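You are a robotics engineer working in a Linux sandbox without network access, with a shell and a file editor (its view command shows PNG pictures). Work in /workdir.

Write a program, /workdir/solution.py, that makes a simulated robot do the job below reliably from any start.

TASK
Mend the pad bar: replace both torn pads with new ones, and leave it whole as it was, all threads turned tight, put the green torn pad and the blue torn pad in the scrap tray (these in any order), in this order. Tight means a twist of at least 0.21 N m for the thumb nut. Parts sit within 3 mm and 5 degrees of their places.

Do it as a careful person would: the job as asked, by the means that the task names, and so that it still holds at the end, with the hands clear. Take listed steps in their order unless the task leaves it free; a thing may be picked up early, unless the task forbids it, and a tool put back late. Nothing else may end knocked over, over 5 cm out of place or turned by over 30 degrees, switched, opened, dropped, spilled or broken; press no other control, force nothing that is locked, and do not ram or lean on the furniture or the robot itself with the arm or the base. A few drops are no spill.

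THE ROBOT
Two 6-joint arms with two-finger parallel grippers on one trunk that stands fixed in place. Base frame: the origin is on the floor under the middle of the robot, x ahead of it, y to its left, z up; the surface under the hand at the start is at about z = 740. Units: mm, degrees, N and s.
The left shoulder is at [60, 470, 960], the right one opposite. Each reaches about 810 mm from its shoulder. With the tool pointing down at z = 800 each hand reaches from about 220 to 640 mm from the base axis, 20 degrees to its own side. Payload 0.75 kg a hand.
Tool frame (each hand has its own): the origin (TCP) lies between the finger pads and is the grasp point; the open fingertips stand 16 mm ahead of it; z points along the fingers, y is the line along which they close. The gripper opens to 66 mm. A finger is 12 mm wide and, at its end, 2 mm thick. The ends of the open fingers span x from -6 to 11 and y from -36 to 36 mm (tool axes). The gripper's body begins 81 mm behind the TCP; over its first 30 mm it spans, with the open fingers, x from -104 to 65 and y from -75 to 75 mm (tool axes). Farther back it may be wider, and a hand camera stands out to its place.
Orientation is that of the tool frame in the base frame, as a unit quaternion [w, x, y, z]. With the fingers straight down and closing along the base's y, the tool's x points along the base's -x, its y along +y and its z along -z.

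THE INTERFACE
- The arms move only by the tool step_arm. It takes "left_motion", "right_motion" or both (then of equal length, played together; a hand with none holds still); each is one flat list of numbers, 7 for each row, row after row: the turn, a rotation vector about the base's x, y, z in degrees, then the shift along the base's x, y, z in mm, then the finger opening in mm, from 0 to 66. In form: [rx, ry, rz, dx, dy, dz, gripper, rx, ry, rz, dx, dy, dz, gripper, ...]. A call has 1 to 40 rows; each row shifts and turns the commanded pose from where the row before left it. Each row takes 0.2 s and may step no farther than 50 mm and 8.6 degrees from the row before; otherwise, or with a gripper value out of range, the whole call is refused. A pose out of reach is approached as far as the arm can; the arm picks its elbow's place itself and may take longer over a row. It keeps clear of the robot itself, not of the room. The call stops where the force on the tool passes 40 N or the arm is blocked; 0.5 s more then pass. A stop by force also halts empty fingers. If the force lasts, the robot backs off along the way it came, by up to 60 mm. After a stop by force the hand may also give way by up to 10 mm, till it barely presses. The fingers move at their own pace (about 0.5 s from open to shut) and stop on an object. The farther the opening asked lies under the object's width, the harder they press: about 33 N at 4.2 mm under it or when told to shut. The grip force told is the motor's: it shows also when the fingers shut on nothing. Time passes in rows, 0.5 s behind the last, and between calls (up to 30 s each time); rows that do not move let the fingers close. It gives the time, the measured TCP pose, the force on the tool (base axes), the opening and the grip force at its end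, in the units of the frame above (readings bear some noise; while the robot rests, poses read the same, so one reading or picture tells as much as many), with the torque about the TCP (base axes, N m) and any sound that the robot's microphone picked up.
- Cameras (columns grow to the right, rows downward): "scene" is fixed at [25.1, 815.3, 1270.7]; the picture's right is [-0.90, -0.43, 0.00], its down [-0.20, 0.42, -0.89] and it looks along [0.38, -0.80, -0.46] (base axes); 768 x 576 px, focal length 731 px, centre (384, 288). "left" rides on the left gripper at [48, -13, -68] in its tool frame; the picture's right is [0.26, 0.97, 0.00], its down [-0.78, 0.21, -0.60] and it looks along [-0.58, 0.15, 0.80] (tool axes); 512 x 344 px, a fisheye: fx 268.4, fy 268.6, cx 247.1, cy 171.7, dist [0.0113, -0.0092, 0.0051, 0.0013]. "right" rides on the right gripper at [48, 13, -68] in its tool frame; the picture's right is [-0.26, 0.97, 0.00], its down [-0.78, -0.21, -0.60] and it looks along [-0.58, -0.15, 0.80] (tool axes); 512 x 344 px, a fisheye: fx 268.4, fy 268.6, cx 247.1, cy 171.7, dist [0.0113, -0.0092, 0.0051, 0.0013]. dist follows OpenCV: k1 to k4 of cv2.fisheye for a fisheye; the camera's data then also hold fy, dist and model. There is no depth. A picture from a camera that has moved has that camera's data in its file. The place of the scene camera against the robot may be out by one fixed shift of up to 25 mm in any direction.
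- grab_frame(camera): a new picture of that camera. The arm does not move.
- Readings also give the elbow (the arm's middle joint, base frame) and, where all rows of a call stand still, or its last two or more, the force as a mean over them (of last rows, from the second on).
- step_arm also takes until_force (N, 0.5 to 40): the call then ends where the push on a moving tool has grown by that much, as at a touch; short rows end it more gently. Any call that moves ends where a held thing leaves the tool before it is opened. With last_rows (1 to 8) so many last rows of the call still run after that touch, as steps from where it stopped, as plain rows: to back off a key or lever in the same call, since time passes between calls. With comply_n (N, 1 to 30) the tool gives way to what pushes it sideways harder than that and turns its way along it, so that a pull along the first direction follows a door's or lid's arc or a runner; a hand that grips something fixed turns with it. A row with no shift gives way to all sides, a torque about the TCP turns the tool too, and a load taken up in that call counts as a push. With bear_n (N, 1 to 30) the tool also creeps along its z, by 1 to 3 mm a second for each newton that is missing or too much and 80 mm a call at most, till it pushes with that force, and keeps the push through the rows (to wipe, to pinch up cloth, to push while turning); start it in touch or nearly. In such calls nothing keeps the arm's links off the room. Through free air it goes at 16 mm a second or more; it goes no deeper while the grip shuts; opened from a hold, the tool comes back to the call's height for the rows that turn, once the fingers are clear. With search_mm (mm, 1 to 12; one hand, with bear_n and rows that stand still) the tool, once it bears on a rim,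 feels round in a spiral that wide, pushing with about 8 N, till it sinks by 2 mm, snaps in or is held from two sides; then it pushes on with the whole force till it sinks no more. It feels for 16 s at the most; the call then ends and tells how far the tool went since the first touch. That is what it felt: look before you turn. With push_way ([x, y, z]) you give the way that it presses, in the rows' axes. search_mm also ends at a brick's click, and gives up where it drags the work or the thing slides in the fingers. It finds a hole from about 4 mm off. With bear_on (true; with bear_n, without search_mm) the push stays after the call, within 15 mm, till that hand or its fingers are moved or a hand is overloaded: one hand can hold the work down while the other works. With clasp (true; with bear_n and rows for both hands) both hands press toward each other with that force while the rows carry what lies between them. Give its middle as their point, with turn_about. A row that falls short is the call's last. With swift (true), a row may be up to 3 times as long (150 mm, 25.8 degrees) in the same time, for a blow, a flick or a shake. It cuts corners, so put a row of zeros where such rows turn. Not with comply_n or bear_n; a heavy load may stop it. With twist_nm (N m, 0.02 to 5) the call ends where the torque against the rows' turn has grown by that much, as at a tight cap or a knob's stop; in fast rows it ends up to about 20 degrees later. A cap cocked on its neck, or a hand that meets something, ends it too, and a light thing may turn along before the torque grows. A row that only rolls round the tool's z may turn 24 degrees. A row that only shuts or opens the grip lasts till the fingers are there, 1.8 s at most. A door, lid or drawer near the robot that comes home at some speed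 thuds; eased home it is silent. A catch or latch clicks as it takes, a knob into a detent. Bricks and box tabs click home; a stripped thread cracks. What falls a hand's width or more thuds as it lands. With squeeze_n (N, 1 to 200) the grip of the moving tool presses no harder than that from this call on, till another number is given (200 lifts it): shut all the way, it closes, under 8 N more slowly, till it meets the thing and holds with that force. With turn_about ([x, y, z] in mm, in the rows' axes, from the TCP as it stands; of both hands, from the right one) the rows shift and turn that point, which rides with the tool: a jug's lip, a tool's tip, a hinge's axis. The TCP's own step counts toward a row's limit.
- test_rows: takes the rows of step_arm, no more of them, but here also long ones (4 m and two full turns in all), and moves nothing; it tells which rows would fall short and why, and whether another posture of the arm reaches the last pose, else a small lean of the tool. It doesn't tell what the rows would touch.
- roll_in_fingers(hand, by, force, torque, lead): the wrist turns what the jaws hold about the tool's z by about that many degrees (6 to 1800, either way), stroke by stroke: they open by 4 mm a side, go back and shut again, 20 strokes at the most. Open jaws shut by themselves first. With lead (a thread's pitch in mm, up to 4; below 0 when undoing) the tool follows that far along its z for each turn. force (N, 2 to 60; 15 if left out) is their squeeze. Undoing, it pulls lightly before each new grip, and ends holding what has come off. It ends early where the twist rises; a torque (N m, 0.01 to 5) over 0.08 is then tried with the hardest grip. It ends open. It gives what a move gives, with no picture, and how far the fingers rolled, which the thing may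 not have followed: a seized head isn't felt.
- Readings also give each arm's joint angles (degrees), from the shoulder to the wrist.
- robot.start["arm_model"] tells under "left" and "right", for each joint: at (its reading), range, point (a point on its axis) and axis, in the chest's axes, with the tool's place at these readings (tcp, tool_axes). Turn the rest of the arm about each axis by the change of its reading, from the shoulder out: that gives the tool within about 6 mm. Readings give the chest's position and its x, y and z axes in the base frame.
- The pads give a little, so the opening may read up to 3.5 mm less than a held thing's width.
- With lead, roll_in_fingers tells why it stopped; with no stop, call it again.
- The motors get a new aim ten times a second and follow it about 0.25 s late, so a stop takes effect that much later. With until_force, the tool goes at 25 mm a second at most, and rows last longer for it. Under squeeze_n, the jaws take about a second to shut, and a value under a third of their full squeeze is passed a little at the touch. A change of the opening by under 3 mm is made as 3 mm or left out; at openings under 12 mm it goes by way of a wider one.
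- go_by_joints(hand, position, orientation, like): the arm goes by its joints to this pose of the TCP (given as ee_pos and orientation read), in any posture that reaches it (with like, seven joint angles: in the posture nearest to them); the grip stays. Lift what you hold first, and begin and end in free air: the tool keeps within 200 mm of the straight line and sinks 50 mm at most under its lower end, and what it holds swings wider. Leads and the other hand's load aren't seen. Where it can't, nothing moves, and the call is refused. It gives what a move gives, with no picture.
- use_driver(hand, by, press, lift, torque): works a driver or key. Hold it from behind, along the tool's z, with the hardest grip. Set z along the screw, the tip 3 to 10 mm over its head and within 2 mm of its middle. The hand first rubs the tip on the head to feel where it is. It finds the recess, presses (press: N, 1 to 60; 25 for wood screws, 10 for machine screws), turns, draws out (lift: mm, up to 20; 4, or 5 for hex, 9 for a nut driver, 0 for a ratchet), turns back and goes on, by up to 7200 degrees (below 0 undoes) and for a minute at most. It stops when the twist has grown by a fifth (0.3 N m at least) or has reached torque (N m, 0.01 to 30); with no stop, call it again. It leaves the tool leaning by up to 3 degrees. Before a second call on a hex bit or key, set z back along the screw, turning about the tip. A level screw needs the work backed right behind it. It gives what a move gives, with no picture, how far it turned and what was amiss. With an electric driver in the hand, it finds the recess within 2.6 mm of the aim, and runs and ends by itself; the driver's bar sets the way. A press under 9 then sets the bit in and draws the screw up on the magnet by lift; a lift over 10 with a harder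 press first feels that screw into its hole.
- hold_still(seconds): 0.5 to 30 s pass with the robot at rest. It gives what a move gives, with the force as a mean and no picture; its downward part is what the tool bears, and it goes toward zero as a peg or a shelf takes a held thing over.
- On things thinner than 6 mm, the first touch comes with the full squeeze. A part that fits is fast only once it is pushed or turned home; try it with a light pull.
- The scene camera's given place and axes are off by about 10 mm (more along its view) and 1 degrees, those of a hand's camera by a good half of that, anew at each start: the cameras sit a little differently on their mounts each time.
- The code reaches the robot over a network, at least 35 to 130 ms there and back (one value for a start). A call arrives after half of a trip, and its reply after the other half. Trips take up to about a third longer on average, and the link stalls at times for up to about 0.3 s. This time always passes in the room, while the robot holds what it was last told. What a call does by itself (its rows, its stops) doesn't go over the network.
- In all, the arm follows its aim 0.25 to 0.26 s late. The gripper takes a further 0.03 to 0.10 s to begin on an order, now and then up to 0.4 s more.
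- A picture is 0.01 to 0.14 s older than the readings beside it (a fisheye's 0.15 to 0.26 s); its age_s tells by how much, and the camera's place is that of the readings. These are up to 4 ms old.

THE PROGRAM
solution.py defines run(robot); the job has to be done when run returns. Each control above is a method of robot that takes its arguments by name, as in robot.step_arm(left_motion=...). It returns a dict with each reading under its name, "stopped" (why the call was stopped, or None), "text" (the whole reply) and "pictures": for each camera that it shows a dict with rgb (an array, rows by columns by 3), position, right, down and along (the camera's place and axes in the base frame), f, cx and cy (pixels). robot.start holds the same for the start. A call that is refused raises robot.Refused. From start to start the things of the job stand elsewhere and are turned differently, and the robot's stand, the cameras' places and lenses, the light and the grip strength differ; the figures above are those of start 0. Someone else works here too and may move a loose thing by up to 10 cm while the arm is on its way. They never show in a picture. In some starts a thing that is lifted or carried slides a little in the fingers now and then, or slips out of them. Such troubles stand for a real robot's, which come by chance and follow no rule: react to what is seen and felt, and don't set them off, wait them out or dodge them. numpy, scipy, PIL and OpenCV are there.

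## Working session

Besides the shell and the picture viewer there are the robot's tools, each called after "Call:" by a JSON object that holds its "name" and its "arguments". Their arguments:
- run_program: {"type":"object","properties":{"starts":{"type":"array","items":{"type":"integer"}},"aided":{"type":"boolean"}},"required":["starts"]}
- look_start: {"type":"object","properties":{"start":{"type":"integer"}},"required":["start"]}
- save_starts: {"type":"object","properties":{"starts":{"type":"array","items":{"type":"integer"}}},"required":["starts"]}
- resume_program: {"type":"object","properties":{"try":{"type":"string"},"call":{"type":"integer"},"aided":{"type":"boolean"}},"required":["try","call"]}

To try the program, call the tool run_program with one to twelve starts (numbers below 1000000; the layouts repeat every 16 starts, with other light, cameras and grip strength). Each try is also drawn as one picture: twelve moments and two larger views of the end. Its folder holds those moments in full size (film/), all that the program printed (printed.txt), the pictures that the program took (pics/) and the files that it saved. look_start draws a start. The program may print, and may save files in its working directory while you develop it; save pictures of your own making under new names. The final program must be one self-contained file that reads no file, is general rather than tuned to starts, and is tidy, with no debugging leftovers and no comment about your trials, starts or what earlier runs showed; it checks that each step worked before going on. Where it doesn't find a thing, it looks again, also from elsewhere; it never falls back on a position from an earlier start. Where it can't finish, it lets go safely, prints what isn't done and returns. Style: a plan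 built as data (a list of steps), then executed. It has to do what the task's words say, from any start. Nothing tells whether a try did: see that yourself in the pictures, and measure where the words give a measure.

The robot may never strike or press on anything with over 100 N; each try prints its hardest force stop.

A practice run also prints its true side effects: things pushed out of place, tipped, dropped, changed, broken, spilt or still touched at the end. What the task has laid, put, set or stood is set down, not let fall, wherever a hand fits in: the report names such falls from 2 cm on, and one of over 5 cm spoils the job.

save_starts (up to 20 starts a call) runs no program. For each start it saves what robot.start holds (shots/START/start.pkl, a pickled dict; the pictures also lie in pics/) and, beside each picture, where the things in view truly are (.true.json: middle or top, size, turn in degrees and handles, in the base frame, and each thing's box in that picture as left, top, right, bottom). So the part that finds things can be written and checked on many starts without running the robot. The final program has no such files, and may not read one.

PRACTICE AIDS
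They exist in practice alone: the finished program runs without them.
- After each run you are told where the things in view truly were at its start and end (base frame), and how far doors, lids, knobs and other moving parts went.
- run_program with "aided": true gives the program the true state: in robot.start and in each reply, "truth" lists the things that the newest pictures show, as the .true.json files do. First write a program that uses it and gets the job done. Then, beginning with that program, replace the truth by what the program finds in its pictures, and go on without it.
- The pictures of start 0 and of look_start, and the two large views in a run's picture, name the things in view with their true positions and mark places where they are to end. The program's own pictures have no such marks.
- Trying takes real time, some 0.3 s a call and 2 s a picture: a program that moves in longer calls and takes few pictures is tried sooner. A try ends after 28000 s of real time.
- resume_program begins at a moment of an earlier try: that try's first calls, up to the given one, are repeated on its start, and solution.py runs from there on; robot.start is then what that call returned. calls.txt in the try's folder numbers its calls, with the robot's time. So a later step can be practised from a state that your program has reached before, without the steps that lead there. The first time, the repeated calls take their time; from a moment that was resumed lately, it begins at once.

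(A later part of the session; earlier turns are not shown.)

```bash
cd /workdir; cat dev/p4_bench.py
```

```text
# ---------------------------------------------------------------- what is where, and what can be reached

AREA = np.array([(150, -550), (850, 700)])  # the part of the table that is searched
CELL = 5
LEANS = (0, -8, 8, -14, 14, -20, 20, -26, 26, -32)
SLANT = 42  # the most that a hand slants, to right a thing that has fallen


def upward(hand):
    """The steepest way along which open fingers come and go."""
    way = Z - hand[:3, 1] * hand[2, 1]
    return way / norm(way)


def effort(arm, hands, rise):
    """How unwelcome these poses are to an arm, which is least exact stretched out, folded up or twisted."""
    spans = hands[..., :3, 3] - HAND * hands[..., :3, 2] - arm.shoulder
    far, near = np.maximum(norm(spans, axis=-1), norm(spans + Z * rise, axis=-1)), norm(spans[..., :2], axis=-1)
    twisted = wrap(heading(hands[..., :3, 1]) - 90 - heading(spans))
    cost = (np.maximum(far - 500, 0) / 55) ** 2 + (np.maximum(320 - near, 0) / 55) ** 2 + (twisted / 130) ** 2
    elbow = np.arccos(np.minimum(norm(spans, axis=-1) / 610, 1)) - np.arctan2(spans[..., 2], near)
    forearm = spans * (1, 1, 0) * (np.cos(elbow) / near)[..., None] - Z * np.sin(elbow)[..., None]
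    wrist = np.degrees(np.arccos(np.clip((forearm * hands[..., :3, 2]).sum(-1), -1, 1)))
    cost += (np.maximum(45 - wrist, 0) / 8) ** 2 + (np.maximum(STAND[0] + 90 - hands[..., 0, 3], 0) / 25) ** 2
    return np.where((far < REACH[1] - 1) & (near > REACH[0] + 1) & (abs(twisted) < 166), cost, np.inf)


def cheapest(costs, count=None):
    """The indices of the finite costs, the lowest first."""
    order = np.argsort(costs, axis=None)[:count]
    return zip(*np.unravel_index(order[np.isfinite(costs.flat[order])], costs.shape))


def cover(clouds):
    """A chart of the table that marks the cells under each cloud of points."""
    chart = np.zeros((AREA[1] - AREA[0]) // CELL, np.uint8)
    for points in clouds:
        cells = np.rint((points[:, :2] - AREA[0]) / CELL).astype(np.int32)
        cv2.fillConvexPoly(chart, cv2.convexHull(cells[:, ::-1]), 1)
    return chart


def footprints(things):
    return cover(apply(thing.T, thing.kind.points) for thing in things)


def lookup(chart, points):
    cells = np.rint((points - AREA[0]) / CELL).astype(int).clip(0, np.subtract(chart.shape, 1))
    return chart[cells[..., 0], cells[..., 1]]


class Bench:
    """The things on the table: finding them in pictures, and choosing grasps and places for them."""

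    def __init__(self, arms):
        self.arms = arms
        self.things = all_things()
        self.bar = self.things["bar"]
        self.floor = None  # the cells of the table on which nothing unknown stands
        self.kept = 0      # those that the small parts leave free for the plate
        self.whim = 0      # how much chance goes into the choice of a grasp, so that one that has failed is not repeated
        self.rng = np.random.default_rng(0)

    def standing(self, *left_out):
        left_out += tuple(arm.load for arm in self.arms)
        return [thing for thing in self.things.values() if thing.place != LOST and thing not in left_out]

    def bodies(self, *left_out):
        return [body for thing in self.standing(*left_out) for body in thing.bodies()]

    def seat(self, thing):
        return shift(z=min(thing.undone / TURNS, 1) * THREAD) @ self.bar.T @ thing.seat

    def room(self, points, *left_out):
        """How far the points keep from the table, the robot's stand and the berths of the things."""
        return min([points[:, 2].min() - TABLE_Z, np.maximum(points[:, 0] - AREA[0, 0], points[:, 2] - STAND[1] + 30).min()]
                   + [clearance(points, thing.bodies()) - thing.kind.berth for thing in self.standing(*left_out)])

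    # ---- finding

    def landmarks(self, view):
        """The bodies whose places are sure, and all others."""
        firm = [thing for thing in self.standing() if thing.firm]
        return [body for thing in firm for body in thing.bodies()], self.bodies(*firm) + view.held()

    def localise(self, view, *options):
        """Corrects the arm that took the picture by the parts of the bar that it shows."""
        return view.arm.localise(view, *self.landmarks(view), *options)

    def flex(self, view):
        """The motion from where a hand is read to where the bar shows it. In contact, an arm bends beyond its motors."""
        fit = fit_bodies([view], *self.landmarks(view), view.hand[:3, 3], [3, 3, 3, 1, 1, 1], (20, 10, 5, 3, 3))
        self.note("flex", self.bar, 0, fit)
        if fit.found < 30 or fit.share < .4:
            raise Trouble("the bar is not to be seen")
        return inv(fit.D)

    def align(self, views):
        """Ties an arm, however wrong it may be so far, to the whole bar; gives how many of the pictures showed that."""
        def sight(view):
            return search([view.update()], BASE.marks, *AREA, TABLE_Z, range(-45, 46, 3), 4)

        count = 0
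        for view in sorted(views, key=lambda view: -sight(view)[1]):
            T, score = sight(view)
            if score > .45 and self.bar.T is None:
                for thing in self.things.values():
                    if thing.seat is not None and not thing.name.startswith("new"):
                        thing.T, thing.place, thing.firm = T @ thing.seat, IN_BAR, True
            if score > .45 and view.arm.doubt is DOUBT:
                view.arm.realign(self.bar.T @ inv(T))
                T = self.bar.T
            guesses = [self.bar.T @ inv(T)] * int(score > .45) + [np.eye(4)] * (view.arm.doubt is not DOUBT)
            count += any(self.localise(view, (15, 15, 10, 5, 3, 3), guess) for guess in guesses)
        return count

    def recentre(self):
        """Moves all that is reckoned so that the shoulders lie as near as can be to their given places."""
        given, found = np.array([(arm.points[1], arm.shoulder) for arm in self.arms]).transpose(1, 0, 2) * (1, 1, 0)
        D = shift(*given.mean(0)) @ yawed(heading(given[0] - given[1]) - heading(found[0] - found[1])) @ shift(*-found.mean(0))
        for arm in self.arms:
            arm.realign(D)
        for thing in self.standing():
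            thing.T = D @ thing.T

    def sight(self, thing, views, low, high):
        """The pose between low and high in which a thing that stands on the table suits the pictures best, and its score."""
        kind = thing.kind
        taken = footprints([other for other in self.standing(thing) if kind.radius < other.kind.radius * 1.1])
        return search([view.update() for view in views], kind.marks, low, high, TABLE_Z,
                      kind.yaws(np.degrees(kind.grain / kind.radius)), kind.grain, lambda cells: 1 - lookup(taken, cells))

    def find(self, thing, views, within=None):
        """Finds a thing that stands on the table, anywhere or within so far of where it was."""
        kind = thing.kind
        T, score = self.sight(thing, views, *(AREA if within is None else (thing.T[:2, 3] - within, thing.T[:2, 3] + within)))
        prior = [2 * kind.grain, 2 * kind.grain, 2, .5, .5, 3 * np.degrees(kind.grain / kind.radius)]
        fit = fit_bodies(views, thing.bodies(T), self.bodies(thing) + views[0].held(), T[:3, 3], prior, (8, 5, 3, 3))
        self.note("find", thing, score, fit)
        if score < .45 or fit.found < 15 or fit.share < .3:
            return False
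        self.stand(thing, fit.D @ T)
        return True

    def stand(self, thing, T):
        """Takes it that a thing stands on the table at about T. What is in the tray goes with it."""
        T = level(T if thing.T is None else thing.kind.nearest(T, thing.T), TABLE_Z)
        for other in self.standing() if thing.kind is TRAY else ():
            if other.place == IN_TRAY:
                other.T = T @ inv(thing.T) @ other.T
        thing.put(T, ON_TABLE)

    def judge(self, thing, T):
        """Takes it that a thing lies at T, and sets down what sort of place that is."""
        if thing.kind is TRAY or tilt(T) < 5 and T[2, 3] < TABLE_Z + 4 and not self.in_tray(T):
            return self.stand(thing, T)
        off = gap(thing.kind.nearest(self.bar.T @ thing.seat, T), T)
        if norm(off[:2]) < 5 and norm(off[3:]) < 2 + 300 / thing.kind.radius and abs(off[2]) < thing.kind.entry + 10:
            return thing.put(T, IN_BAR)
        scrapped = thing.name.startswith("torn") and self.in_tray(T) and T[2, 3] < TABLE_Z + 35
        thing.put(T, IN_TRAY if scrapped else ASTRAY)

    def guesses(self, thing, views, low, high):
        """Poses in which the thing's colours suit the pictures: a few each upright, upside down and turned anyhow."""
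        kind, rng = thing.kind, self.rng
        low, high = np.r_[low, TABLE_Z - 4], np.r_[high, TABLE_Z + STUD_TOP + kind.radius / 2 + 10]
        step = np.cbrt(np.prod(high - low) / 5e5)
        cells = np.stack(np.meshgrid(*(np.arange(a, b, step) for a, b in zip(low, high)), indexing="ij"), -1)
        shape, cells, skin, middle = cells.shape[:3], cells.reshape(-1, 3), kind.skin(rng), Z * kind.height / 2
        tallies = sum(votes(view, cells, skin, self.bodies(thing), partial(lookup, self.floor)) for view in views) / len(views)
        tallies[:, cells[:, 2] < TABLE_Z - step / 2] = -1
        odds, size = np.maximum(tallies.max(0), 1e-3).astype(float) ** 4, kind.cloud[-1] - middle

        def score(poses):
            total = -poses[:, 2, 3] / 500
            for tally, points in zip(tallies, skin.values()):
                at = np.rint(((points - middle) @ poses[:, :3, :3].transpose(0, 2, 1) + poses[:, None, :3, 3] - low) / step)
                total += tally[np.ravel_multi_index(np.moveaxis(at.astype(int), -1, 0), shape, mode="clip")].mean(1) / len(skin)
            return total

        for parts, tipping in (((0, 0, 1, 1), 0), ((1, 1, 0, 0), 0), ((1, 1, 1, 1), 1)):
            poses = np.tile(np.eye(4), (12000, 1, 1))
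            poses[:, :3, :3] = Rotation.from_quat(rng.normal(size=(len(poses), 4)) * parts).as_matrix()
            poses[:, :3, 3] = rng.choice(cells, len(poses), p=odds / odds.sum())
            turns = np.array([tipping, tipping, 1]) / np.sqrt(size @ size - size ** 2)
            poses = climb(score, poses[np.argsort(-score(poses))[:200]], turns, rng) @ shift(*-middle)
            for _ in range(3 + tipping):
                for T in poses[:1]:
                    yield kind.nearest(T, thing.T)
                    poses = poses[[norm(gap(T, kind.nearest(other, T)) / np.repeat([5, 15], 3)) > 1 for other in poses]]

    def discover(self, thing, views, within=None):
        """The pose of a thing that may lie anyhow and on anything, from pictures taken from several sides, or None."""
        kind, views, best = thing.kind, [view.update() for view in views], (0, None)
        low, high = AREA if within is None else thing.middle[:2] + np.c_[list(BOTH)] * (within + kind.radius)
        for T in [self.sight(thing, views, low, high)[0], *(self.guesses(thing, views, low, high) if kind.grips else ())]:
            turn, flat = 3 + 150 / kind.radius, abs(T[2, 2]) > .9999
            prior = [3, 3, 3, 1, 1, turn] if flat else [3, 3, 3, turn, turn, turn]
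            fit = fit_bodies(views, thing.bodies(T), self.bodies(thing), apply(T, Z * kind.height / 2), prior, (6, 4, 3, 3))
            self.note("  guess", thing, tilt(T), fit)
            merit = fit.found * fit.share ** 2 * (1.3 if flat else 1)
            sunk = apply(fit.D @ T, kind.points)[:, 2].min() < TABLE_Z - 4.5
            if fit.found >= 15 and fit.share > .4 and merit > best[0] and not sunk:
                best = merit, kind.nearest(fit.D @ T, thing.T)
        return best[1]

    def refit(self, thing, view, T, spread, axes=np.eye(3)):
        """The pose near T at which a picture shows the thing, or None. The spread is given along these axes."""
        axes = np.kron(np.eye(2), axes)
        prior = axes @ np.diag(np.square(spread)) @ axes.T
        starts = [T @ yawed(yaw) for yaw in ((0, 15, -15, 30) if thing.kind is NUT else [0])]
        pivot = apply(T, Z * thing.kind.pinch[2])
        spans = (20, 12, 6, 3, 3) if view.arm.load else (10, 5, 3, 3)
        hold = view.arm.hold if view.arm.load is thing else None
        others = self.bodies(thing) + (view.held() if hold is None else [])
        fit, T = max(((fit_bodies([view], thing.bodies(start, hold), others, pivot, prior, spans), start)
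                      for start in starts), key=lambda pair: pair[0].share)
        self.note("refit", thing, 0, fit)
        return fit.D @ T if fit.found >= 12 and fit.share > .45 else None

    def note(self, *what):
        pass

    def map_floor(self, views):
        like, shown = layer([view.update() for view in views], plane(*AREA, CELL), TABLE_Z, "table")
        seen = ((like * shown).max(0) > .5).astype(np.uint8)
        known = cv2.dilate(footprints(self.standing()), np.ones((9, 9)))
        self.floor = cv2.morphologyEx(seen | known, cv2.MORPH_CLOSE, np.ones((3, 3)))
        self.floor[[0, -1]] = self.floor[:, [0, -1]] = 0

    def vacant(self, view, thing, T):
        """Whether a picture shows bare table round a place for the thing. What is not bare is taken off the map."""
        cells = plane(*AREA, CELL)
        near = cv2.dilate(cover([apply(T, thing.kind.points)]), np.ones((7, 7))) > 0
        u = view.pixel(np.c_[cells[near], np.full(near.sum(), TABLE_Z)])
        covered = view.shows(u) & (cast(view, self.bodies(), u)[0] < 0) & (view.suits(u, COLOUR["table"]) < .1)
        self.note("vacant", thing, float(covered.sum()), None)
        if covered.sum() > 12:
            self.floor[near] &= ~covered
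        return covered.sum() <= 12

    # ---- choosing

    def rise(self, thing, T):
        """How far a thing has to be lifted straight up from T to be free."""
        return 10 + (thing.kind.entry if T[2, 3] > TABLE_Z + BASE_TOP - 5 else 0)

    def opening(self, thing, T):
        """How far the fingers open round a thing at T: in the tray, no farther than needed."""
        return thing.kind.width[1] + 5 if self.in_tray(T) else thing.kind.opening

    def allows(self, arm, thing, T, G):
        """Whether the hand fits round the thing at T in the grasp G, and can come and go."""
        hands = [shift(z=z) @ T @ G for z in (0, self.rise(thing, T))]
        points = np.vstack([hand_points(hand, self.opening(thing, T)) for hand in hands])
        return self.room(points, thing) > 0 and all(arm.posture(hand) is not None for hand in hands)

    def ways(self, thing, poses, start=None):
        """(cost, arm, grasp, pose) for each grasp that suits the thing at one of the poses and at start, cheapest first."""
        grasps, leans = zip(*((thing.kind.grasp(yaw, lean), lean) for yaw, lean in product(thing.kind.grips, LEANS)))
        grasps = np.array(grasps)[:, None]
        costs = np.abs(leans)[:, None] / 7
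        for ends in [poses] if start is None else [poses, [start]]:
            costs = costs + [effort(arm, np.array(ends) @ grasps, self.rise(thing, ends[0])) for arm in self.arms]
        costs, wanted = costs + self.rng.uniform(0, self.whim, (*costs.shape[:2], 1)), {}
        for a, g, i in cheapest(costs):
            arm, G = self.arms[a], grasps[g, 0]
            if (a, g) not in wanted:
                wanted[a, g] = start is None or self.allows(arm, thing, start, G)
            if wanted[a, g] and self.allows(arm, thing, poses[i], G):
                wanted[a, g] = False
                yield costs[a, g, i], arm, G, poses[i]

    def spot(self, arm, thing, G, onward=()):
        """The cost and pose of a free place for the thing in the grasp G, where one of the onward ways can take it up."""
        taken = footprints(self.standing(thing)) | (self.kept if thing.kind in (NUT, SPACER) else 0)
        space = cv2.distanceTransform(self.floor & ~taken, cv2.DIST_L2, 5) * CELL
        haste = 150 - thing.kind.radius / 2
        cells, turns = plane(*AREA, 3 * CELL).reshape(-1, 2), np.arange(-180, 180, 15)
        spots = np.array([[yawed(heading(thing.T[:3, 0]) + turn)] * len(cells) for turn in turns])
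        spots[..., :2, 3], spots[..., 2, 3] = cells, TABLE_Z
        sole = thing.kind.cloud[thing.kind.cloud[:, 2] == 0]
        under = np.array([cells[:, None] + sole @ T[:2, :3].T for T in spots[:, 0]])
        margin = lookup(space, under).min(2)
        costs = np.where(margin < 15, np.inf, (np.maximum(50 - margin, 0) / 17) ** 2) + effort(arm, spots @ G, 10) / 2
        costs += (norm(cells - thing.T[:2, 3], axis=1) + abs(turns[:, None]) * (1 + thing.kind.radius / 60)) / haste
        if onward:
            costs = costs + [cost + effort(taker, spots @ grasp, 10) for cost, taker, grasp, _ in onward]
        else:
            # Where both hands reach is kept free for passing things over.
            other = self.arms[1 - self.arms.index(arm)]
            costs = costs[None] + np.clip(REACH[1] + 90 - norm(under - other.shoulder[:2], axis=3).min(2), 0, 120) / 25
        for way, turn, cell in cheapest(costs, 1000):
            hands = [(arm, G)] + [onward[way][1:3]] if onward else [(arm, G)]
            if all(self.allows(hand, thing, spots[turn, cell], grasp) for hand, grasp in hands):
                return costs[way, turn, cell], spots[turn, cell]
        return np.inf, None

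    def route(self, thing, goals):
        """The arm, grasp and end of the thing's next move toward one of the goals; with none, to any free place."""
        for _, *way in self.ways(thing, goals, thing.T) if goals else ():
            return way
        onward = list(islice(self.ways(thing, goals), 12)) if goals else []
        best = (np.inf,)
        if onward or not goals:
            for count, (cost, arm, G, _) in enumerate(self.ways(thing, [thing.T])):
                if cost + 1 + count > best[0]:
                    break
                more, spot = self.spot(arm, thing, G, onward)
                if cost + more < best[0]:
                    best = cost + more, arm, G, spot
        if best[0] == np.inf:
            thing.place = ASTRAY if thing.place == ON_TABLE else thing.place
            raise Trouble(f"no hand can move the {thing.name}")
        return best[1:]

    def rescue(self, thing):
        """The arm and grasp for a thing that lies astray. The plate can also be taken by a web between its holes."""
        kind = thing.kind
        yaws, ys = ((0, 90, 180, 270), (0, -64, 64)) if kind is PLATE else (kind.grips, [0])
        grasps = np.array([shift(y=y) @ kind.grasp(yaw, lean) for y, yaw, lean in product(ys, yaws, range(-180, 180, 10))])
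        hands = thing.T @ grasps
        slant, against = (np.degrees(np.arccos(np.clip(-T[:, 2, 2], -1, 1))) for T in (hands, grasps))
        costs = np.where(slant > SLANT, np.inf, slant / 12 + against / 30 + np.maximum(against - SLANT, 0) / 8)
        costs += abs(hands[:, 2, 1]) * 6 + (abs(grasps[:, 1, 3]) / 25 + abs(grasps[:, 1, 1]) if kind is PLATE else 0)
        costs = costs + [effort(arm, hands, 30) + self.rng.uniform(0, self.whim, len(hands)) for arm in self.arms]
        best = (np.inf,)
        for a, g in cheapest(costs, 150):
            arm, way = self.arms[a], [shift(*upward(hands[g]) * far) @ hands[g] for far in (0, 12, 25)]
            points = np.vstack([hand_points(hand, kind.opening) for hand in way])
            room = min(self.room(points, thing), clearance(points, thing.bodies()) - 1)
            cost = costs[a, g] + max(3 - room, 0)
            if room > -4 and cost < best[0] and all(arm.posture(hand) is not None for hand in way):
                best = cost, arm, grasps[g]
        if best[0] == np.inf:
            raise Trouble(f"no hand gets at the {thing.name}")
        return best[1:]

    def landing(self, arm):
        """A free pose on the table for an arm's load, tipped only where the hand cannot slant enough to right it."""
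        thing, G = arm.load, inv(arm.hold)
        axis, against = np.cross(Z, G[:3, 2]), 180 - tilt(G)
        for slant in (SLANT, 30, 15):
            lie = pose(rot(axis / (norm(axis) + 1e-9) * max(against - slant, 0)))
            lie = shift(z=-apply(lie, thing.kind.points)[:, 2].min()) @ lie
            proud = max(1 - hand_points(lie @ G, thing.kind.opening)[:, 2].min(), 0)
            spot = self.spot(arm, thing, shift(z=proud) @ lie @ G)[1]
            if spot is not None:
                return spot @ lie
        raise Trouble(f"there is no place for the {thing.name}")

    def keep_place(self, thing):
        """Chooses a place for the thing, and keeps small parts off that and off the way there."""
        ends = thing.T, self.route(thing, [])[2]
        self.kept = cover([np.vstack([apply(T, thing.kind.points) for T in ends])])

    def seats(self, thing):
        """The thing's seat, at each turn at which it fits there. The plate keeps its way round."""
        step = {PLATE.period: 360, 0: 30}.get(thing.kind.period, thing.kind.period if thing.kind is not NUT else 30)
        return [self.seat(thing) @ yawed(yaw) for yaw in range(0, 360, step)]

    def tray_places(self, thing):
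        """Free poses in the tray, as low as a hand gets there; in an empty tray, they leave room for another pad."""
        tray = self.things["tray"]
        inside = [other for other in self.standing(thing, tray) if other.place == IN_TRAY]
        bodies = [body for other in inside + [tray] for body in other.bodies()]
        places = [tray.T @ shift(x, y, TRAY_FLOOR) @ yawed(yaw) for x, y, yaw in
                  product(range(-44, 45, 11), range(-22, 23, 11), range(0, 90, 15)) if inside or abs(x) > 30]
        sides = thing.kind.cloud[thing.kind.cloud[:, 2] > 5]
        places = [T @ yawed(yaw) for T in places if clearance(apply(T, sides), bodies) > 7 for yaw in range(0, 360, 90)]
        for height in (0, 8, 16, 24):
            goals = [shift(z=height) @ T for T in places]
            if goals and next(self.ways(thing, goals), None):
                return goals
        raise Trouble(f"no hand gets the {thing.name} into the tray")

    def in_tray(self, T):
        return (abs((inv(self.things["tray"].T) @ T)[:2, 3]) < (66, 41)).all()

    def sweep(self, nut):
        """How to turn a nut on its stud: the arm, its lean, and the lowest yaw and the width of a stroke."""
        seat, best = self.bar.T @ nut.seat, (np.inf,)
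        for lean, arm in product([lean for lean in LEANS if lean <= 0], self.arms):
            middle = heading(seat[:3, 3] - arm.shoulder)
            at = shift(*seat[:3, 3])
            for arc in (300, 240, 180, 120, 60) if lean == 0 else (120, 60):
                grasps = [NUT.grasp(middle + turn, lean) for turn in np.linspace(-arc / 2 - 5, arc / 2 + 5, arc // 20 + 1)]
                cost = effort(arm, at @ grasps, 15).max() - (arc / 260) ** 2 + abs(lean) / 5 + 60 / arc
                if cost < best[0] and all(self.allows(arm, nut, at, G) for G in grasps):
                    best = cost, arm, lean, middle - arc / 2, arc
        if best[0] == np.inf:
            raise Trouble(f"no hand can turn the {nut.name}")
        return best[1:]
```

```bash
cd /workdir; sed -n 1,290p dev/p5_job.py
```

```text
# ---------------------------------------------------------------- the work

REST = np.array([9, -8, 132, 0, 70, 8.0])
LOOKOUTS = np.array([(5, -14, 118, 0, 61, 0), (15, -9, 112, 0, 87, 0), (30, -1, 104, 0, 68, 0),
                     (50, -5, 108, 0, 87, 0), (68, 21, 72, 0, 96, 0), (52, 21, 73, 0, 81, 0)], float)
# How far a way rises, how far it draws back toward the robot, and at what share of its length.
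DETOURS = sorted(product(range(0, 240, 15), range(0, 241, 40), (.5, .2, .8)), key=lambda way: way[0] + way[1] / 2)
DETOURS = [way for way in DETOURS if way[1] or way[2] == .5]
# N m as the wrist reads it, its own friction included: at a tight nut, and on average while the fingers slip round it.
TIGHT, SLIPPING = .55, .36
SHUT = 3.0  # fingers that read less than this hold nothing
ATTEMPTS = 8


class Job:
    """The steps of the plan. Each one raises Trouble unless it has worked, and can then be tried again."""

    def __init__(self, robot):
        self.arms = [Arm(robot, side) for side in ("left", "right")]
        self.bench = Bench(self.arms)
        self.things = self.bench.things
        self.out = []    # the arms that are not at rest
        self.sweeps = 0  # how often the whole table has been looked over

    def note(self, *what):
        pass

    # ---- getting about

    def travel(self, arm, end):
        """Takes an arm through free air to a posture, over or round whatever stands in the way."""
        def room(postures):
            return self.bench.room(np.vstack([arm.extent(arm.true_pose(q)) for q in postures]))

        def moved(q, **by):
            return None if q is None else arm.solve(arm.within_reach(shift(**by) @ arm.true_pose(q)), q)

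        if end is not REST:
            self.retire(*(other for other in self.arms if other is not arm))
            self.out = [arm]
        wanted = min(room([arm.q]), room([end]), 14) - 2
        climb = arm.true_pose(end)[2, 3] - arm.p[2]
        for rise, back, share in DETOURS:
            first, last = moved(arm.q, z=rise + max(climb, 0)), moved(end, z=rise + max(-climb, 0))
            if first is None or last is None:
                continue
            middle = [moved(first + (last - first) * share, x=-back)] if back else []
            stops, path = [arm.q, first, *middle, last, end], []
            if any(q is None for q in stops) or room(stops) < wanted:
                continue
            for a, b, pace in zip(stops, stops[1:], [25, 35] + [35] * len(middle) + [18]):
                step = gap(arm.forward(a), arm.forward(b))
                rows = int(max(norm(step[:3]) / pace, abs(b - a).max() / 7) + .97)
                path += list(np.linspace(a, b, rows + 1)[1:]) + [b] * (rows > 0)
            if not path or room(path) > wanted:
                arm.follow(path + [end])
                return arm.settle()
        raise Trouble(f"the {arm.side} arm has no free way")

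    def retire(self, *arms):
        for arm in arms:
            if arm in self.out:
                self.travel(arm, REST)
                self.out.remove(arm)

    def hover(self, arm, hand, height):
        """Goes to a free pose about so high over the hand's pose."""
        for z in range(int(height), 260, 10):
            T = arm.within_reach(shift(z=z) @ hand)
            q = arm.posture(T)
            if q is not None and self.bench.room(arm.extent(T)) > 4:
                return self.travel(arm, q)
        raise Trouble(f"the {arm.side} hand finds no room over {hand[:3, 3].round()}")

    def lift(self, arm, by, pace=10.0):
        arm.move(arm.within_reach(shift(z=by) @ arm.T), pace, free=False)

    # ---- looking

    def check_hold(self, arm, view):
        """Measures how the load sits in the fingers; gives whether the picture showed that."""
        thing, axes = arm.load, yawed(heading(view.hand[:3, 1]) - 90)[:3, :3]
        spread = np.array([.8, .6, 3, 1.5, 1.5 if thing.kind is SPACER else 4, 10 if thing.kind is NUT else 3])
        for wider in (1, 4):
            T = self.bench.refit(thing, view, view.hand @ arm.caught, spread * wider, axes)
            if T is not None:
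                arm.hold = inv(view.hand) @ T
                self.note("hold", thing.name, gap(arm.caught, arm.hold))
                if abs(gap(arm.caught, arm.hold)).max() > 3:
                    arm.caught = arm.hold
                return True
            if thing.kind is SPACER:
                break
        self.note("UNSEEN", thing.name)
        return False

    def look(self, arm):
        """Takes a picture in free air, and learns from it where the hand is and how its load sits in it."""
        view = arm.look()
        if arm.load:
            self.check_hold(arm, view)
        self.bench.localise(view)
        return view

    def gauge(self, arm):
        """The pose of a load that may be touching the bar."""
        view = arm.look()
        self.check_hold(arm, view)
        return self.bench.flex(view) @ view.hand @ arm.hold

    def sweep(self, arm):
        """Pictures of the table from an arm's lookouts, which lie a little differently each time."""
        swing, roll = ((0, 0), (7, 30), (3, -30))[self.sweeps // len(self.arms) % 3]
        self.sweeps += 1
        views = []
        for posture in LOOKOUTS + (swing, 0, 0, 0, 0, roll):
            self.travel(arm, posture)
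            views.append(arm.look())
        return views

    def peer(self, arm, point, height, turn, back=0.0):
        """Looks at a point from above and from so far back, with the hand turned so far from straight ahead."""
        self.hover(arm, shift(*point) @ yawed(heading(point - arm.shoulder) + turn) @ pose(DOWN, -X * back), height)
        return self.look(arm)

    def nearest_arm(self, thing):
        return min(self.arms, key=lambda arm: abs(norm(thing.middle - arm.shoulder) - 400))

    def circle(self, thing, height):
        """Pictures of a thing's place from three sides."""
        point = np.r_[thing.middle[:2], TABLE_Z]
        return [self.peer(self.nearest_arm(thing), point, height, turn, height * .45) for turn in (-85, 0, 85)]

    def locate(self, thing, view):
        """Finds a thing that was left on the table in a picture of its place."""
        if not (self.bench.find(thing, [view], 25) or self.bench.find(thing, [view], 140)):
            thing.put(thing.T, LOST)
            raise Trouble(f"the {thing.name} is not where it was")

    def hunt(self, thing):
        """Finds a lost thing, round where it was or else anywhere, and has a close look at how it lies."""
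        views, last = self.circle(thing, 190), thing.T
        T = self.bench.discover(thing, views, 150)
        if T is None:
            views = [view for arm in self.arms for view in self.sweep(arm)]
            T = self.bench.discover(thing, views)
        if T is not None:
            thing.put(T, ASTRAY)
            T = self.bench.discover(thing, self.circle(thing, 110), 25)
            thing.put(last, LOST)
        if T is None:
            raise Trouble(f"the {thing.name} is nowhere to be seen")
        self.bench.judge(thing, T)
        self.note("FOUND", thing.name, thing.place, T[:3, 3], tilt(T))

    def check_seat(self, thing, view):
        """Measures a part in the bar; gives whether it sits as it should.

        A spacer mirrors the plate and hardly shows, but it cannot be at its seat other than round its stud.
        """
        kind, seat = thing.kind, self.bench.seat(thing)
        spread = [1.5, 1.5, 3, 2, 2, 10 if kind is NUT else 1.5]
        T = thing.T if kind is SPACER else self.bench.refit(thing, view, thing.T, spread)
        if T is None:
            thing.put(thing.T, LOST)
            raise Trouble(f"the {thing.name} is not in the bar")
        off = T[:3, 3] - seat[:3, 3]
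        self.note("seat", thing.name, off, tilt(T))
        seated = norm(off[:2]) < 2 and off[2] < 2.2 and tilt(T) < 1 + 60 / kind.radius
        thing.put(level(T, seat[2, 3]) if seated else T, IN_BAR)
        thing.firm = seated and kind not in (NUT, SPACER)
        return seated

    def survey(self):
        """Calibrates each hand's camera, ties each arm to the bar and finds all loose things."""
        views, self.out, self.bench.floor = [], list(self.arms), None
        self.retire(*self.arms)
        for thing in self.things.values():
            thing.put(None, LOST)
        for arm in self.arms:
            arm.errors, arm.doubt = np.zeros_like(arm.errors), DOUBT
        for arm in self.arms:
            for posture in LOOKOUTS[[2, 1, 3, 4]]:
                self.travel(arm, posture)
                if arm.calibrate_camera():
                    break
            else:
                raise Trouble(f"the {arm.side} camera does not see its fingers")
            own = self.sweep(arm)
            if self.bench.align(own) < 2:
                raise Trouble(f"the {arm.side} camera does not find the bar")
            views += own
            if not self.bench.find(self.things["leaflet"], views):
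                raise Trouble("the leaflet is nowhere to be seen")
            for y, height, turn in ((0, 190, 0), (60, 140, 70), (-60, 140, -70)):
                views.append(self.peer(arm, apply(self.bench.bar.T, (0, y + 40 * arm.outward, 0)), height, turn))
        self.bench.recentre()
        for name in ("tray", "new green pad", "new blue pad"):
            if not self.bench.find(self.things[name], views):
                views += [view for arm in self.arms for view in self.sweep(arm)]
                if not self.bench.find(self.things[name], views):
                    raise Trouble(f"the {name} is nowhere to be seen")
        self.bench.map_floor(views)
        self.bench.keep_place(self.things["plate"])

    # ---- taking and putting

    def descend(self, arm, thing, hand):
        """Brings the open fingers down round the thing."""
        kind = thing.kind
        far = 30 if thing.place == ASTRAY else min(kind.height - kind.pinch[2], 18) + 20 - kind.pinch[1]
        arm.grip(self.bench.opening(thing, thing.T))
        arm.approach(shift(*upward(hand) * far) @ hand, 2)
        arm.move(hand, 4, free=False)
        arm.approach(hand, 1.5, 3, 4)
        if norm(arm.p - hand[:3, 3]) > (6 if thing.place == ASTRAY else 4):
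            raise Trouble(f"the fingers do not get round the {thing.name}")

    def pinch(self, arm, thing, hand):
        """Closes the fingers, which are about at the hand's pose, on the thing."""
        arm.hold = arm.caught = shift(y=-(inv(arm.T) @ hand)[1, 3]) @ inv(arm.T) @ thing.T
        arm.grip(0)
        low, high = (SHUT, OPEN) if thing.place == ASTRAY else thing.kind.width
        if not low < arm.width < high:
            thing.put(thing.T, thing.place if thing.place == IN_BAR else LOST)
            raise Trouble(f"the fingers did not close on the {thing.name}")

    def take(self, thing, goals):
        """Picks a thing up; gives the arm and where it is to take it, which is one of the goals or on the way to them."""
        for _ in range(5):
            arm, G, end = self.bench.route(thing, goals(thing))
            was = thing.T
            self.hover(arm, was @ G, 50)
            (self.check_seat if thing.place == IN_BAR else self.locate)(thing, self.look(arm))
            moved = gap(was, thing.T)
            if norm(moved[:3]) < 8 and norm(moved[3:]) < 6:
                break
        else:
            raise Trouble(f"the {thing.name} does not stay where it is seen")
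        self.descend(arm, thing, thing.T @ G)
        self.note("take", thing.name, arm.side, gap(thing.T @ G, arm.T))
        self.pinch(arm, thing, thing.T @ G)
        if not self.pull(arm, thing):
            raise Trouble(f"the {thing.name} is stuck")
        return arm, end

    def pull(self, arm, thing):
        """Lifts what the fingers have closed on straight up, till it is free; lowers it again if it sticks."""
        start, rise = arm.T, self.bench.rise(thing, thing.T)
        arm.load, thing.firm = thing, False
        for height in {PLATE: (14, rise), NUT: (rise,)}.get(thing.kind, ()) if thing.place == IN_BAR else ():
            arm.move(shift(z=height) @ start, 3, free=False)
            T = self.gauge(arm)
            self.note("pull", height, gap(thing.T, T))
            if T[2, 3] - thing.T[2, 3] < height - 9 or tilt(T) > tilt(thing.T) + 2 + 150 / thing.kind.radius:
                arm.move(shift(z=-2) @ start, 3, free=False)
                arm.load = None
                return False
        if arm.p[2] < start[2, 3] + rise - 4:
            arm.move(shift(z=rise) @ start, 4, free=False)
        self.lift(arm, 15)
        self.look(arm)
        return True

    def hoist(self, arm):
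        """Lifts the load slowly over the studs, whatever it has been caught on."""
        for _ in range(2):
            self.lift(arm, max(TABLE_Z + STUD_TOP + 15 - arm.bottom(), 3), 4)
            self.look(arm)

    def right(self, thing):
        """Picks up a thing that lies astray, and sets it down at a free place."""
        arm, G = self.bench.rescue(thing)
        self.hover(arm, thing.T @ G, 60)
        T = self.bench.refit(thing, self.look(arm), thing.T, [2, 2, 1.5, 2, 2, 2])
        try:
            if T is None:
                raise Trouble(f"the {thing.name} is not where it was")
            thing.T = T
            self.descend(arm, thing, T @ G)
        except Trouble:
            thing.place = LOST
            raise
        self.note("right", thing.name, arm.side, G[:3, 3], rotvec(G[:3, :3] @ DOWN), 180 - tilt(T @ G), gap(T @ G, arm.T))
        self.pinch(arm, thing, T @ G)
        arm.load = thing
        self.hoist(arm)
        self.park(arm)

    def release(self, arm, thing):
```

```bash
cd /workdir; sed -n 290,540p dev/p5_job.py; cat dev/p6_run.py dev/p0_doc.py dev/devlib.py dev/devrun.py dev/mk.sh dev/final.py
```

```text
    def release(self, arm, thing):
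        arm.load = None
        arm.grip(self.bench.opening(thing, thing.T))
        arm.move(shift(*upward(arm.T) * 15) @ arm.T, 5, free=False)
        self.lift(arm, 35)

    def set_down(self, arm, goal, place):
        thing, hand = arm.load, goal @ inv(arm.hold)
        arm.approach(shift(z=8) @ hand, 2.5)
        arm.move(shift(z=-2.5) @ hand, 2.5, free=False)
        self.note("down", thing.name, gap(hand, arm.T), arm.force)
        if arm.p[2] - hand[2, 3] > 12:
            raise Trouble(f"the {thing.name} does not get down to its place")
        thing.put(goal, place)
        self.release(arm, thing)

    def park(self, arm, spot=None):
        """Sets the load down on the table, at a free place if none is given. One that is left tipped has to be sought."""
        thing, spot = arm.load, self.bench.landing(arm) if spot is None else spot
        self.hover(arm, spot @ inv(arm.hold), 45)
        if not self.bench.vacant(self.look(arm), thing, spot):
            raise Trouble(f"something stands where the {thing.name} was to go")
        self.set_down(arm, spot, ON_TABLE if tilt(spot) < 10 else LOST)
        if thing.place == ON_TABLE:
            self.locate(thing, self.look(arm))

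    def bring(self, thing, goals):
        """Picks a thing up in a grasp that reaches one of the goals, passing it over the table if need be."""
        for _ in range(4):
            arm, end = self.take(thing, goals)
            if end[2, 3] > TABLE_Z:
                return arm, end
            self.park(arm, end)
        raise Trouble(f"the {thing.name} cannot be brought any nearer")

    def insert(self, arm, goal):
        """Lowers the load into its seat, lifting it and aiming anew whenever it lands on a rim."""
        thing, entry, drift = arm.load, arm.load.kind.entry, np.zeros(3)
        self.hover(arm, goal @ inv(arm.hold), max(entry + 15, 40))
        for attempt in range(12):
            self.look(arm)
            aim = shift(*rot(Z * 137.5 * attempt) @ X * thing.kind.play * np.sqrt(attempt) / 2) @ goal
            hand = shift(*-drift) @ aim @ inv(arm.hold)
            slack = thing.kind.slack + min(attempt / 7, 1)
            arm.approach(shift(z=entry + 3.5) @ hand, .7, 4)
            before = gap(hand, arm.T)
            for height in (entry - 8, -4) if entry > 8 else (-4,):
                arm.move(shift(z=height) @ hand, 2 if arm.p[2] > hand[2, 3] + entry - 2 else 4, free=False)
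                T = self.gauge(arm)
                self.note("insert", thing.name, before[:3], gap(hand, arm.T)[:3], gap(goal, T))
                off = (T - goal)[:3, 3]
                if off[2] > max(height + 4.5, slack) or norm(off[:2]) > 4 or tilt(T) > 1 + 130 / thing.kind.radius:
                    break
            else:
                thing.put(shift(*goal[:3, 3]) @ yawed(heading(T[:3, 0])), IN_BAR)
                return self.release(arm, thing)
            drift[:2] = np.clip(drift + .3 * (T - aim)[:3, 3], -1.5, 1.5)[:2]
            arm.move(shift(z=entry + 12) @ hand, 4, free=False)
        raise Trouble(f"the {thing.name} does not go in")

    # ---- nuts

    def strokes(self, nut, way):
        """Grips a nut on its stud again and again; the way is 1 to undo it and -1 to do it up.

        Each time it yields the arm, a function that turns the nut by so many degrees, and the most that it may turn.
        """
        arm, lean, low, arc = self.bench.sweep(nut)
        first, last = (low, low + arc)[::way]

        def hand(yaw):
            return shift(*self.bench.seat(nut)[:3, 3] - Z) @ NUT.grasp(yaw, lean)

        def swing(by):
            nonlocal yaw
            if lean:
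                steps = np.linspace(yaw, yaw + by, int(abs(by) / 7.5) + 2)[1:]
                arm.follow(arm.postures([hand(step) for step in steps]), free=False)
            else:
                arm.roll(by)
            yaw += by

        def turn(by):
            swing(way * by)
            nut.undone = max(nut.undone + way * by, 0)
            nut.T = shift(*self.bench.seat(nut)[:3, 3]) @ yawed(yaw - 30)

        self.hover(arm, hand(first + way * 30), 45)
        self.check_seat(nut, self.look(arm))
        yaw = first + way * (way * (heading(nut.T[:3, 0]) + 30 - first) % 60)
        self.descend(arm, nut, hand(yaw))
        for _ in range(int(2 * TURNS / arc)):
            nut.T = shift(*self.bench.seat(nut)[:3, 3]) @ yawed(yaw - 30)
            self.pinch(arm, nut, hand(yaw))
            yield arm, turn, abs(last - yaw)
            arm.grip(NUT.opening)
            swing(first - yaw)
            arm.approach(hand(yaw), 2, 2)
        raise Trouble(f"the {nut.name} turns and turns")

    def unscrew(self, nut):
        for arm, turn, arc in self.strokes(nut, 1) if nut.place == IN_BAR else ():
            turn(arc)
            self.note("undo", nut.undone, arm.width, arm.p - self.bench.seat(nut)[:3, 3], arm.torque)
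            if nut.undone > FREE and self.pull(arm, nut):
                return self.park(arm)

    def screw(self, nut, short=0):
        """Does a nut up till it is tight, or till it is so many degrees short of that."""
        if nut.place != IN_BAR:
            self.fit(nut)
        torques, tight = [0.0] * 10, False
        for arm, turn, arc in self.strokes(nut, -1):
            while arc > 1 and not tight and (nut.undone > short or not short):
                step = min(6 if arm.torque > .3 else 20, arc)
                turn(step)
                arc -= step
                torques.append(arm.torque)
                tight = arm.torque >= TIGHT or np.mean(torques[-10:]) >= SLIPPING
            self.note("screw", nut.undone, arm.width, arm.p - self.bench.seat(nut)[:3, 3], np.array(torques[-12:]))
            if arc > 1 or tight:
                break
        nut.undone *= not tight
        self.release(arm, nut)
        if not self.check_seat(nut, self.look(arm)):
            nut.undone += (nut.T - self.bench.seat(nut))[2, 3] / THREAD * TURNS
            raise Trouble(f"the {nut.name} has not gone down")

    # ---- the steps

    def remove(self, thing):
        if thing.place == IN_BAR:
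            self.park(*self.take(thing, lambda _: []))

    def fit(self, thing):
        """Puts a part into the bar, unless it sits there already. The plate only goes on over four seated pads."""
        if thing.place == IN_BAR:
            if thing.firm or self.check_seat(thing, self.peer(self.nearest_arm(thing), thing.middle, 80, 0, 20)):
                return
        if thing.kind is PLATE:
            self.remove(thing)
            for name in ("new green pad", "red pad", "white pad", "new blue pad"):
                self.fit(self.things[name])
        thing.undone = TURNS if thing.kind is NUT else 0
        arm, end = self.bring(thing, self.bench.seats)
        self.insert(arm, end)
        if not self.check_seat(thing, self.look(arm)):
            raise Trouble(f"the {thing.name} does not sit right")

    def start(self, nut):
        """One nut alone, done up tight, would lever the plate's other end up."""
        self.screw(nut, short=TURNS / 3)

    def scrap(self, thing):
        if thing.place == IN_TRAY:
            return
        tray = self.things["tray"]
        arm, goal = self.bring(thing, self.bench.tray_places)
        self.hover(arm, goal @ inv(arm.hold), 45)
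        T = self.bench.refit(tray, self.look(arm), tray.T, [5, 5, 1, .3, .3, 2])
        self.note("tray", T is not None and gap(tray.T, T))
        if T is None or norm(gap(tray.T, T)) > 15:
            tray.place = LOST
            raise Trouble("the tray is not where it was")
        self.set_down(arm, shift(*(T @ inv(tray.T) @ goal)[:2, 3], goal[2, 3]) @ pose(goal[:3, :3]), IN_TRAY)
        T = self.bench.refit(thing, self.look(arm), level(thing.T, TABLE_Z + TRAY_FLOOR), [4, 4, 3, 2, 2, 5])
        if T is None or not self.bench.in_tray(T):
            thing.place = LOST
            raise Trouble(f"the {thing.name} is not in the tray")
        thing.T = T

    def let_go(self):
        """Sets down what a hand holds. An empty hand, or one whose load is caught fast, opens and rises clear."""
        for arm in self.out:
            arm.rest()
            thing = arm.load
            if thing and arm.width > SHUT:
                try:
                    self.hoist(arm)
                except Stopped:
                    pass
                else:
                    self.park(arm)
                    continue
            if thing:
                thing.put(arm.T @ arm.hold, LOST)
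                arm.load = None
            arm.grip(min(max(arm.opening, arm.width + 10), OPEN))
            self.lift(arm, 40, 5)
            arm.grip(OPEN)

    def recover(self):
        """Frees the hands, finds what is lost and rights what lies astray."""
        self.let_go()
        if self.bench.floor is None:
            return
        if self.things["plate"].place == LOST:
            for thing in self.things.values():
                thing.firm &= thing.kind is BASE
        for thing, _ in product(self.things.values(), range(4)):
            if thing.place == LOST:
                self.hunt(thing)
            if thing.place == ASTRAY:
                self.right(thing)
        for thing in self.things.values():
            if thing.place in (LOST, ASTRAY):
                raise Trouble(f"the {thing.name} does not stand up")

    def withdraw(self):
        self.retire(*self.arms)


PLAN = [
    ("survey",),
    ("unscrew", "left nut"), ("remove", "left spacer"), ("unscrew", "right nut"), ("remove", "right spacer"),
    ("remove", "plate"),
    ("remove", "torn green pad"), ("remove", "torn blue pad"),
    ("fit", "new blue pad"), ("fit", "new green pad"),
    ("fit", "plate"), ("fit", "left spacer"), ("fit", "right spacer"),
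    ("fit", "right nut"), ("start", "right nut"), ("fit", "left nut"), ("screw", "left nut"), ("screw", "right nut"),
    ("screw", "left nut"),
    ("scrap", "torn green pad"), ("scrap", "torn blue pad"),
    ("withdraw",),
]


def perform(job, step):
    """Does a step, putting things right and trying again where it fails; gives whether it was done."""
    action, *names = step
    for attempt in range(ATTEMPTS):
        job.bench.whim = attempt * .7
        try:
            if attempt:
                job.recover()
            getattr(job, action)(*[job.things[name] for name in names])
            return True
        except Trouble as trouble:
            print(f"{' '.join(step)}: {trouble}")
            job.note("TROUBLE", trouble)
    return False


def run(robot):
    job = Job(robot)
    for done, step in enumerate(PLAN):
        if not perform(job, step):
            for action in (job.let_go, job.let_go, job.withdraw):
                with suppress(Trouble):
                    action()
            print("Not done:", ", ".join(" ".join(left) for left in PLAN[done:]))
            return
    print("The pad bar is mended and the torn pads are in the scrap tray.")
"""Mends the pad bar: takes it apart, replaces the two torn pads, puts it together tight and scraps the torn pads.

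The arms are soft and their readings are off by millimetres and degrees, so all is measured with the hand cameras:
models of the things are fitted to the edges in each picture, and the bar, which is fixed to the table, is the
landmark by which each arm's errors are learnt. The plan is the list PLAN at the end of the file.
"""
import pickle, time
np.set_printoptions(precision=2, suppress=True, linewidth=200)
def draw(view, bodies, others=(), k=2):
    im = cv2.resize(np.ascontiguousarray(view.rgb[..., ::-1]), None, fx=k, fy=k, interpolation=cv2.INTER_CUBIC)
    if bodies:
        for u in view.pixel(visible_edges(view, list(bodies), list(others), 3)[0]):
            cv2.circle(im, tuple(np.rint((u + .5) * k - .5).astype(int)), 1, (255, 0, 255), -1)
    return im
class Spy:
    def __init__(s, robot, n=0): s.r = robot; s.n = n; s.start = robot.start; s.Refused = robot.Refused; s.last = None; s.truth = robot.start.get('truth'); s.t = robot.start.get('t', 0)
    def __getattr__(s, name):
        def call(**k):
            s.n += 1; r = getattr(s.r, name)(**k); s.last = r
            if name == 'grab_frame': s.truth = r.get('truth'); s.picture = r['pictures'][k['camera']]
            else: s.t = r.get('t', s.t)
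            return r
        return call
def brief(r,side='left'):
    return ' | '.join(l for l in r['text'].split('\n') if not l.startswith(('right_' if side=='left' else 'left_','chest')) and 'elbow' not in l and 'orient' not in l and 'joint' not in l)
def true_bar(robot):
    bar=np.array([t for t in robot.start['truth'] if t['name']=='clamp plate'][0]['centre']); B=shift(bar[0],bar[1],740)
    things=all_things()
    return B,[b for t in things.values() if t.seat is not None and not t.name.startswith('new') for b in t.bodies(B@t.seat)]
import glob
def world(job,run):
    for f in sorted(glob.glob(run+'/shot*.pkl')):
        for t in pickle.load(open(f,'rb'))['truth'] or []:
            if t['name']=='clamp plate': return shift(*t['centre'][:2],740)@inv(job.bench.bar.T)
TN={'plate':'clamp plate','spacer':'steel spacer','nut':'thumb nut'}
def true_of(thing,T,truth):
    name=TN.get(thing.name.split()[-1],'torn pad' if 'torn' in thing.name else 'silicone pad')
    c=apply(T,Z*thing.kind.height/2); ts=[t for t in truth or [] if t['name']==name and 'centre' in t]
    if not ts: return None
    t=min(ts,key=lambda t:norm(t['centre']-c)); return c-t['centre'],t
import os, json, traceback
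def state_of(job,n,step):
    arms=[{**{k:v for k,v in a.__dict__.items() if k not in('robot','load')},'load':a.load and a.load.name} for a in job.arms]
    things={k:{x:y for x,y in t.__dict__.items() if x not in('kind','seat')} for k,t in job.things.items()}
    return dict(arms=arms,things=things,floor=job.bench.floor,kept=job.bench.kept,out=[a.side for a in job.out],n=n,step=step)
def restore(robot,st):
    job=Job.__new__(Job); job.arms=[]
    for d in st['arms']:
        a=Arm.__new__(Arm); a.__dict__.update(d); a.robot=robot; job.arms.append(a)
        if a.lag.ndim==2: a.lag=a.lag[:,0]+(a.lag[:,1]-SAG)*np.array([0,-8,-4.7,0,0,0])
    job.bench=Bench(job.arms); job.things=job.bench.things; job.bench.floor=st['floor']; job.bench.kept=st.get('kept',0)
    job.sweeps=0
    for k,d in st['things'].items():
        t=job.things[k]; t.__dict__.update(d)
        if 'place' not in d: t.place=LOST if t.T is None or t.lost else ON_TABLE if t.T[2,3]<742 else IN_BAR if t.T[2,3]>755 or t.kind is BASE else IN_TRAY
    job.things['bar'].place=LOST if job.things['bar'].T is None else IN_BAR
    for a in job.arms: a.load=a.load and job.things[a.load]
    job.out=[a for a in job.arms if a.side in st['out']]
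    return job
def run(robot):
    cfg=json.load(open('/workdir/dev/cfg.json'))
    robot=Spy(robot); logf=open('log.txt','w'); shots=[]
    def log(*a):
        print('%4d %5.0f'%(robot.n,robot.t),*[('%.2f'%x if isinstance(x,float) else x) for x in a],file=logf,flush=True)
    Arm.note=Job.note=lambda s,*a: log(*a)
    Bench.note=lambda s,w,t,score,fit: log('   ',w,t.name,'%.2f'%score,*((fit.found,'%.2f'%fit.share,fit.x) if fit else ()))
    look=Arm.look
    def look2(arm):
        v=look(arm); k=len(shots); shots.append(robot.n)
        pickle.dump(dict(pic=robot.picture,truth=robot.truth,side=arm.side,state=state_of(job,robot.n,i)),open(f'shot{robot.n:04d}.pkl','wb')); return v
    Arm.look=look2
    if cfg.get('resume') and robot.start.get('t',0)>0:
        import glob
        sts=[pickle.load(open(f,'rb')) for g in cfg['resume'].split() for f in glob.glob('/workdir/runs/'+g+'.pkl')]; sts=[s.get('state',s) for s in sts]
        st=min(sts,key=lambda s:sum(abs(a['q']-np.array(robot.start[a['side']+'_joint angles'])[JOINTS]).sum() for a in s['arms'])); job=restore(robot,st); robot.n=st['n']; first=st['step']
    else: job=Job(robot); first=0
    t0=time.time(); i=first
    if cfg.get('slip'):
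        srng=np.random.default_rng(int(abs(robot.start['left_ee_pos'][0])*100)+cfg.get('seed',0)); send=Arm.send
        due={k:sorted(srng.integers(0,v[1],v[0])) for k,v in cfg['slip'].items()}; cnt={k:0 for k in due}
        def send2(arm,commands,opening=None):
            k=arm.load and next((k for k in due if k in arm.load.name),None)
            if k and opening is None and len(commands)>1 and arm.width>3:
                cnt[k]+=len(commands)
                if due[k] and cnt[k]>due[k][0]:
                    n=max(len(commands)-(cnt[k]-due[k].pop(0))+1,1); due[k]=[x+60 for x in due[k]]; send(arm,commands[:n]); log('SLIP',arm.load.name,(inv(job.bench.bar.T)@arm.T@arm.hold)[:3,3])
                    send(arm,[arm.command]*2,min(arm.width+10,66)); send(arm,[arm.command]*3,0); raise Stopped('injected slip')
            send(arm,commands,opening)
        Arm.send=send2
    if cfg.get('exec'): exec(open(cfg['exec']).read(),{**globals(),**locals()}); return
    for i in range(first,min(cfg.get('last',99),len(PLAN))):
        pickle.dump(state_of(job,robot.n,i),open(f'step{i}.pkl','wb')); log('=====',i,*PLAN[i])
        try:
            if 'perform' in globals():
                if not perform(job,PLAN[i]): print('FAILED',i,PLAN[i],robot.n); break
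            else: getattr(job,PLAN[i][0])(*[job.things[n] for n in PLAN[i][1:]])
        except Exception as e:
            log(traceback.format_exc()); print('FAILED',i,PLAN[i],robot.n,repr(e)); break
    else: i+=1; pickle.dump(state_of(job,robot.n,i),open(f'step{i}.pkl','wb'))
    import resource; print('steps',i,'real %.0f s'%(time.time()-t0),'cpu %.0f'%time.process_time(),'MB',resource.getrusage(0).ru_maxrss//1000)
#!/bin/bash
cd /workdir; cat dev/p1_core.py dev/p2_arm.py dev/p3_model.py dev/p4_bench.py dev/p5_job.py dev/devlib.py dev/devrun.py > solution.py; echo "${1:-{\}}" > dev/cfg.json; python3 -m py_compile solution.py
import re,ast
s='\n'.join(open(f'/workdir/dev/{f}.py').read().rstrip('\n')+'\n'+('\n' if f[:2] in('p1','p2','p3','p4') else '') for f in ("p0_doc","p1_core","p2_arm","p3_model","p4_bench","p5_job"))+open('/workdir/dev/p6_run.py').read()
s=re.sub(r'    def note\(self, \*what\):\n        pass\n\n','',s)
s=re.sub(r'\n *(self|job)\.note\(.*','',s)
s=re.sub(r'\n *before = gap.*','',s)
s=s.replace('except self.robot.Refused as refusal:\n            return','except self.robot.Refused:\n            return')
s=re.sub(r'\n{4,}','\n\n\n',s).replace('"""\n\nfrom','"""\nfrom')
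ast.parse(s); assert 'note' not in s
open('/workdir/solution.py','w').write(s); print(len(s.split('\n')),'lines; longest',max(map(len,s.split('\n'))))
```

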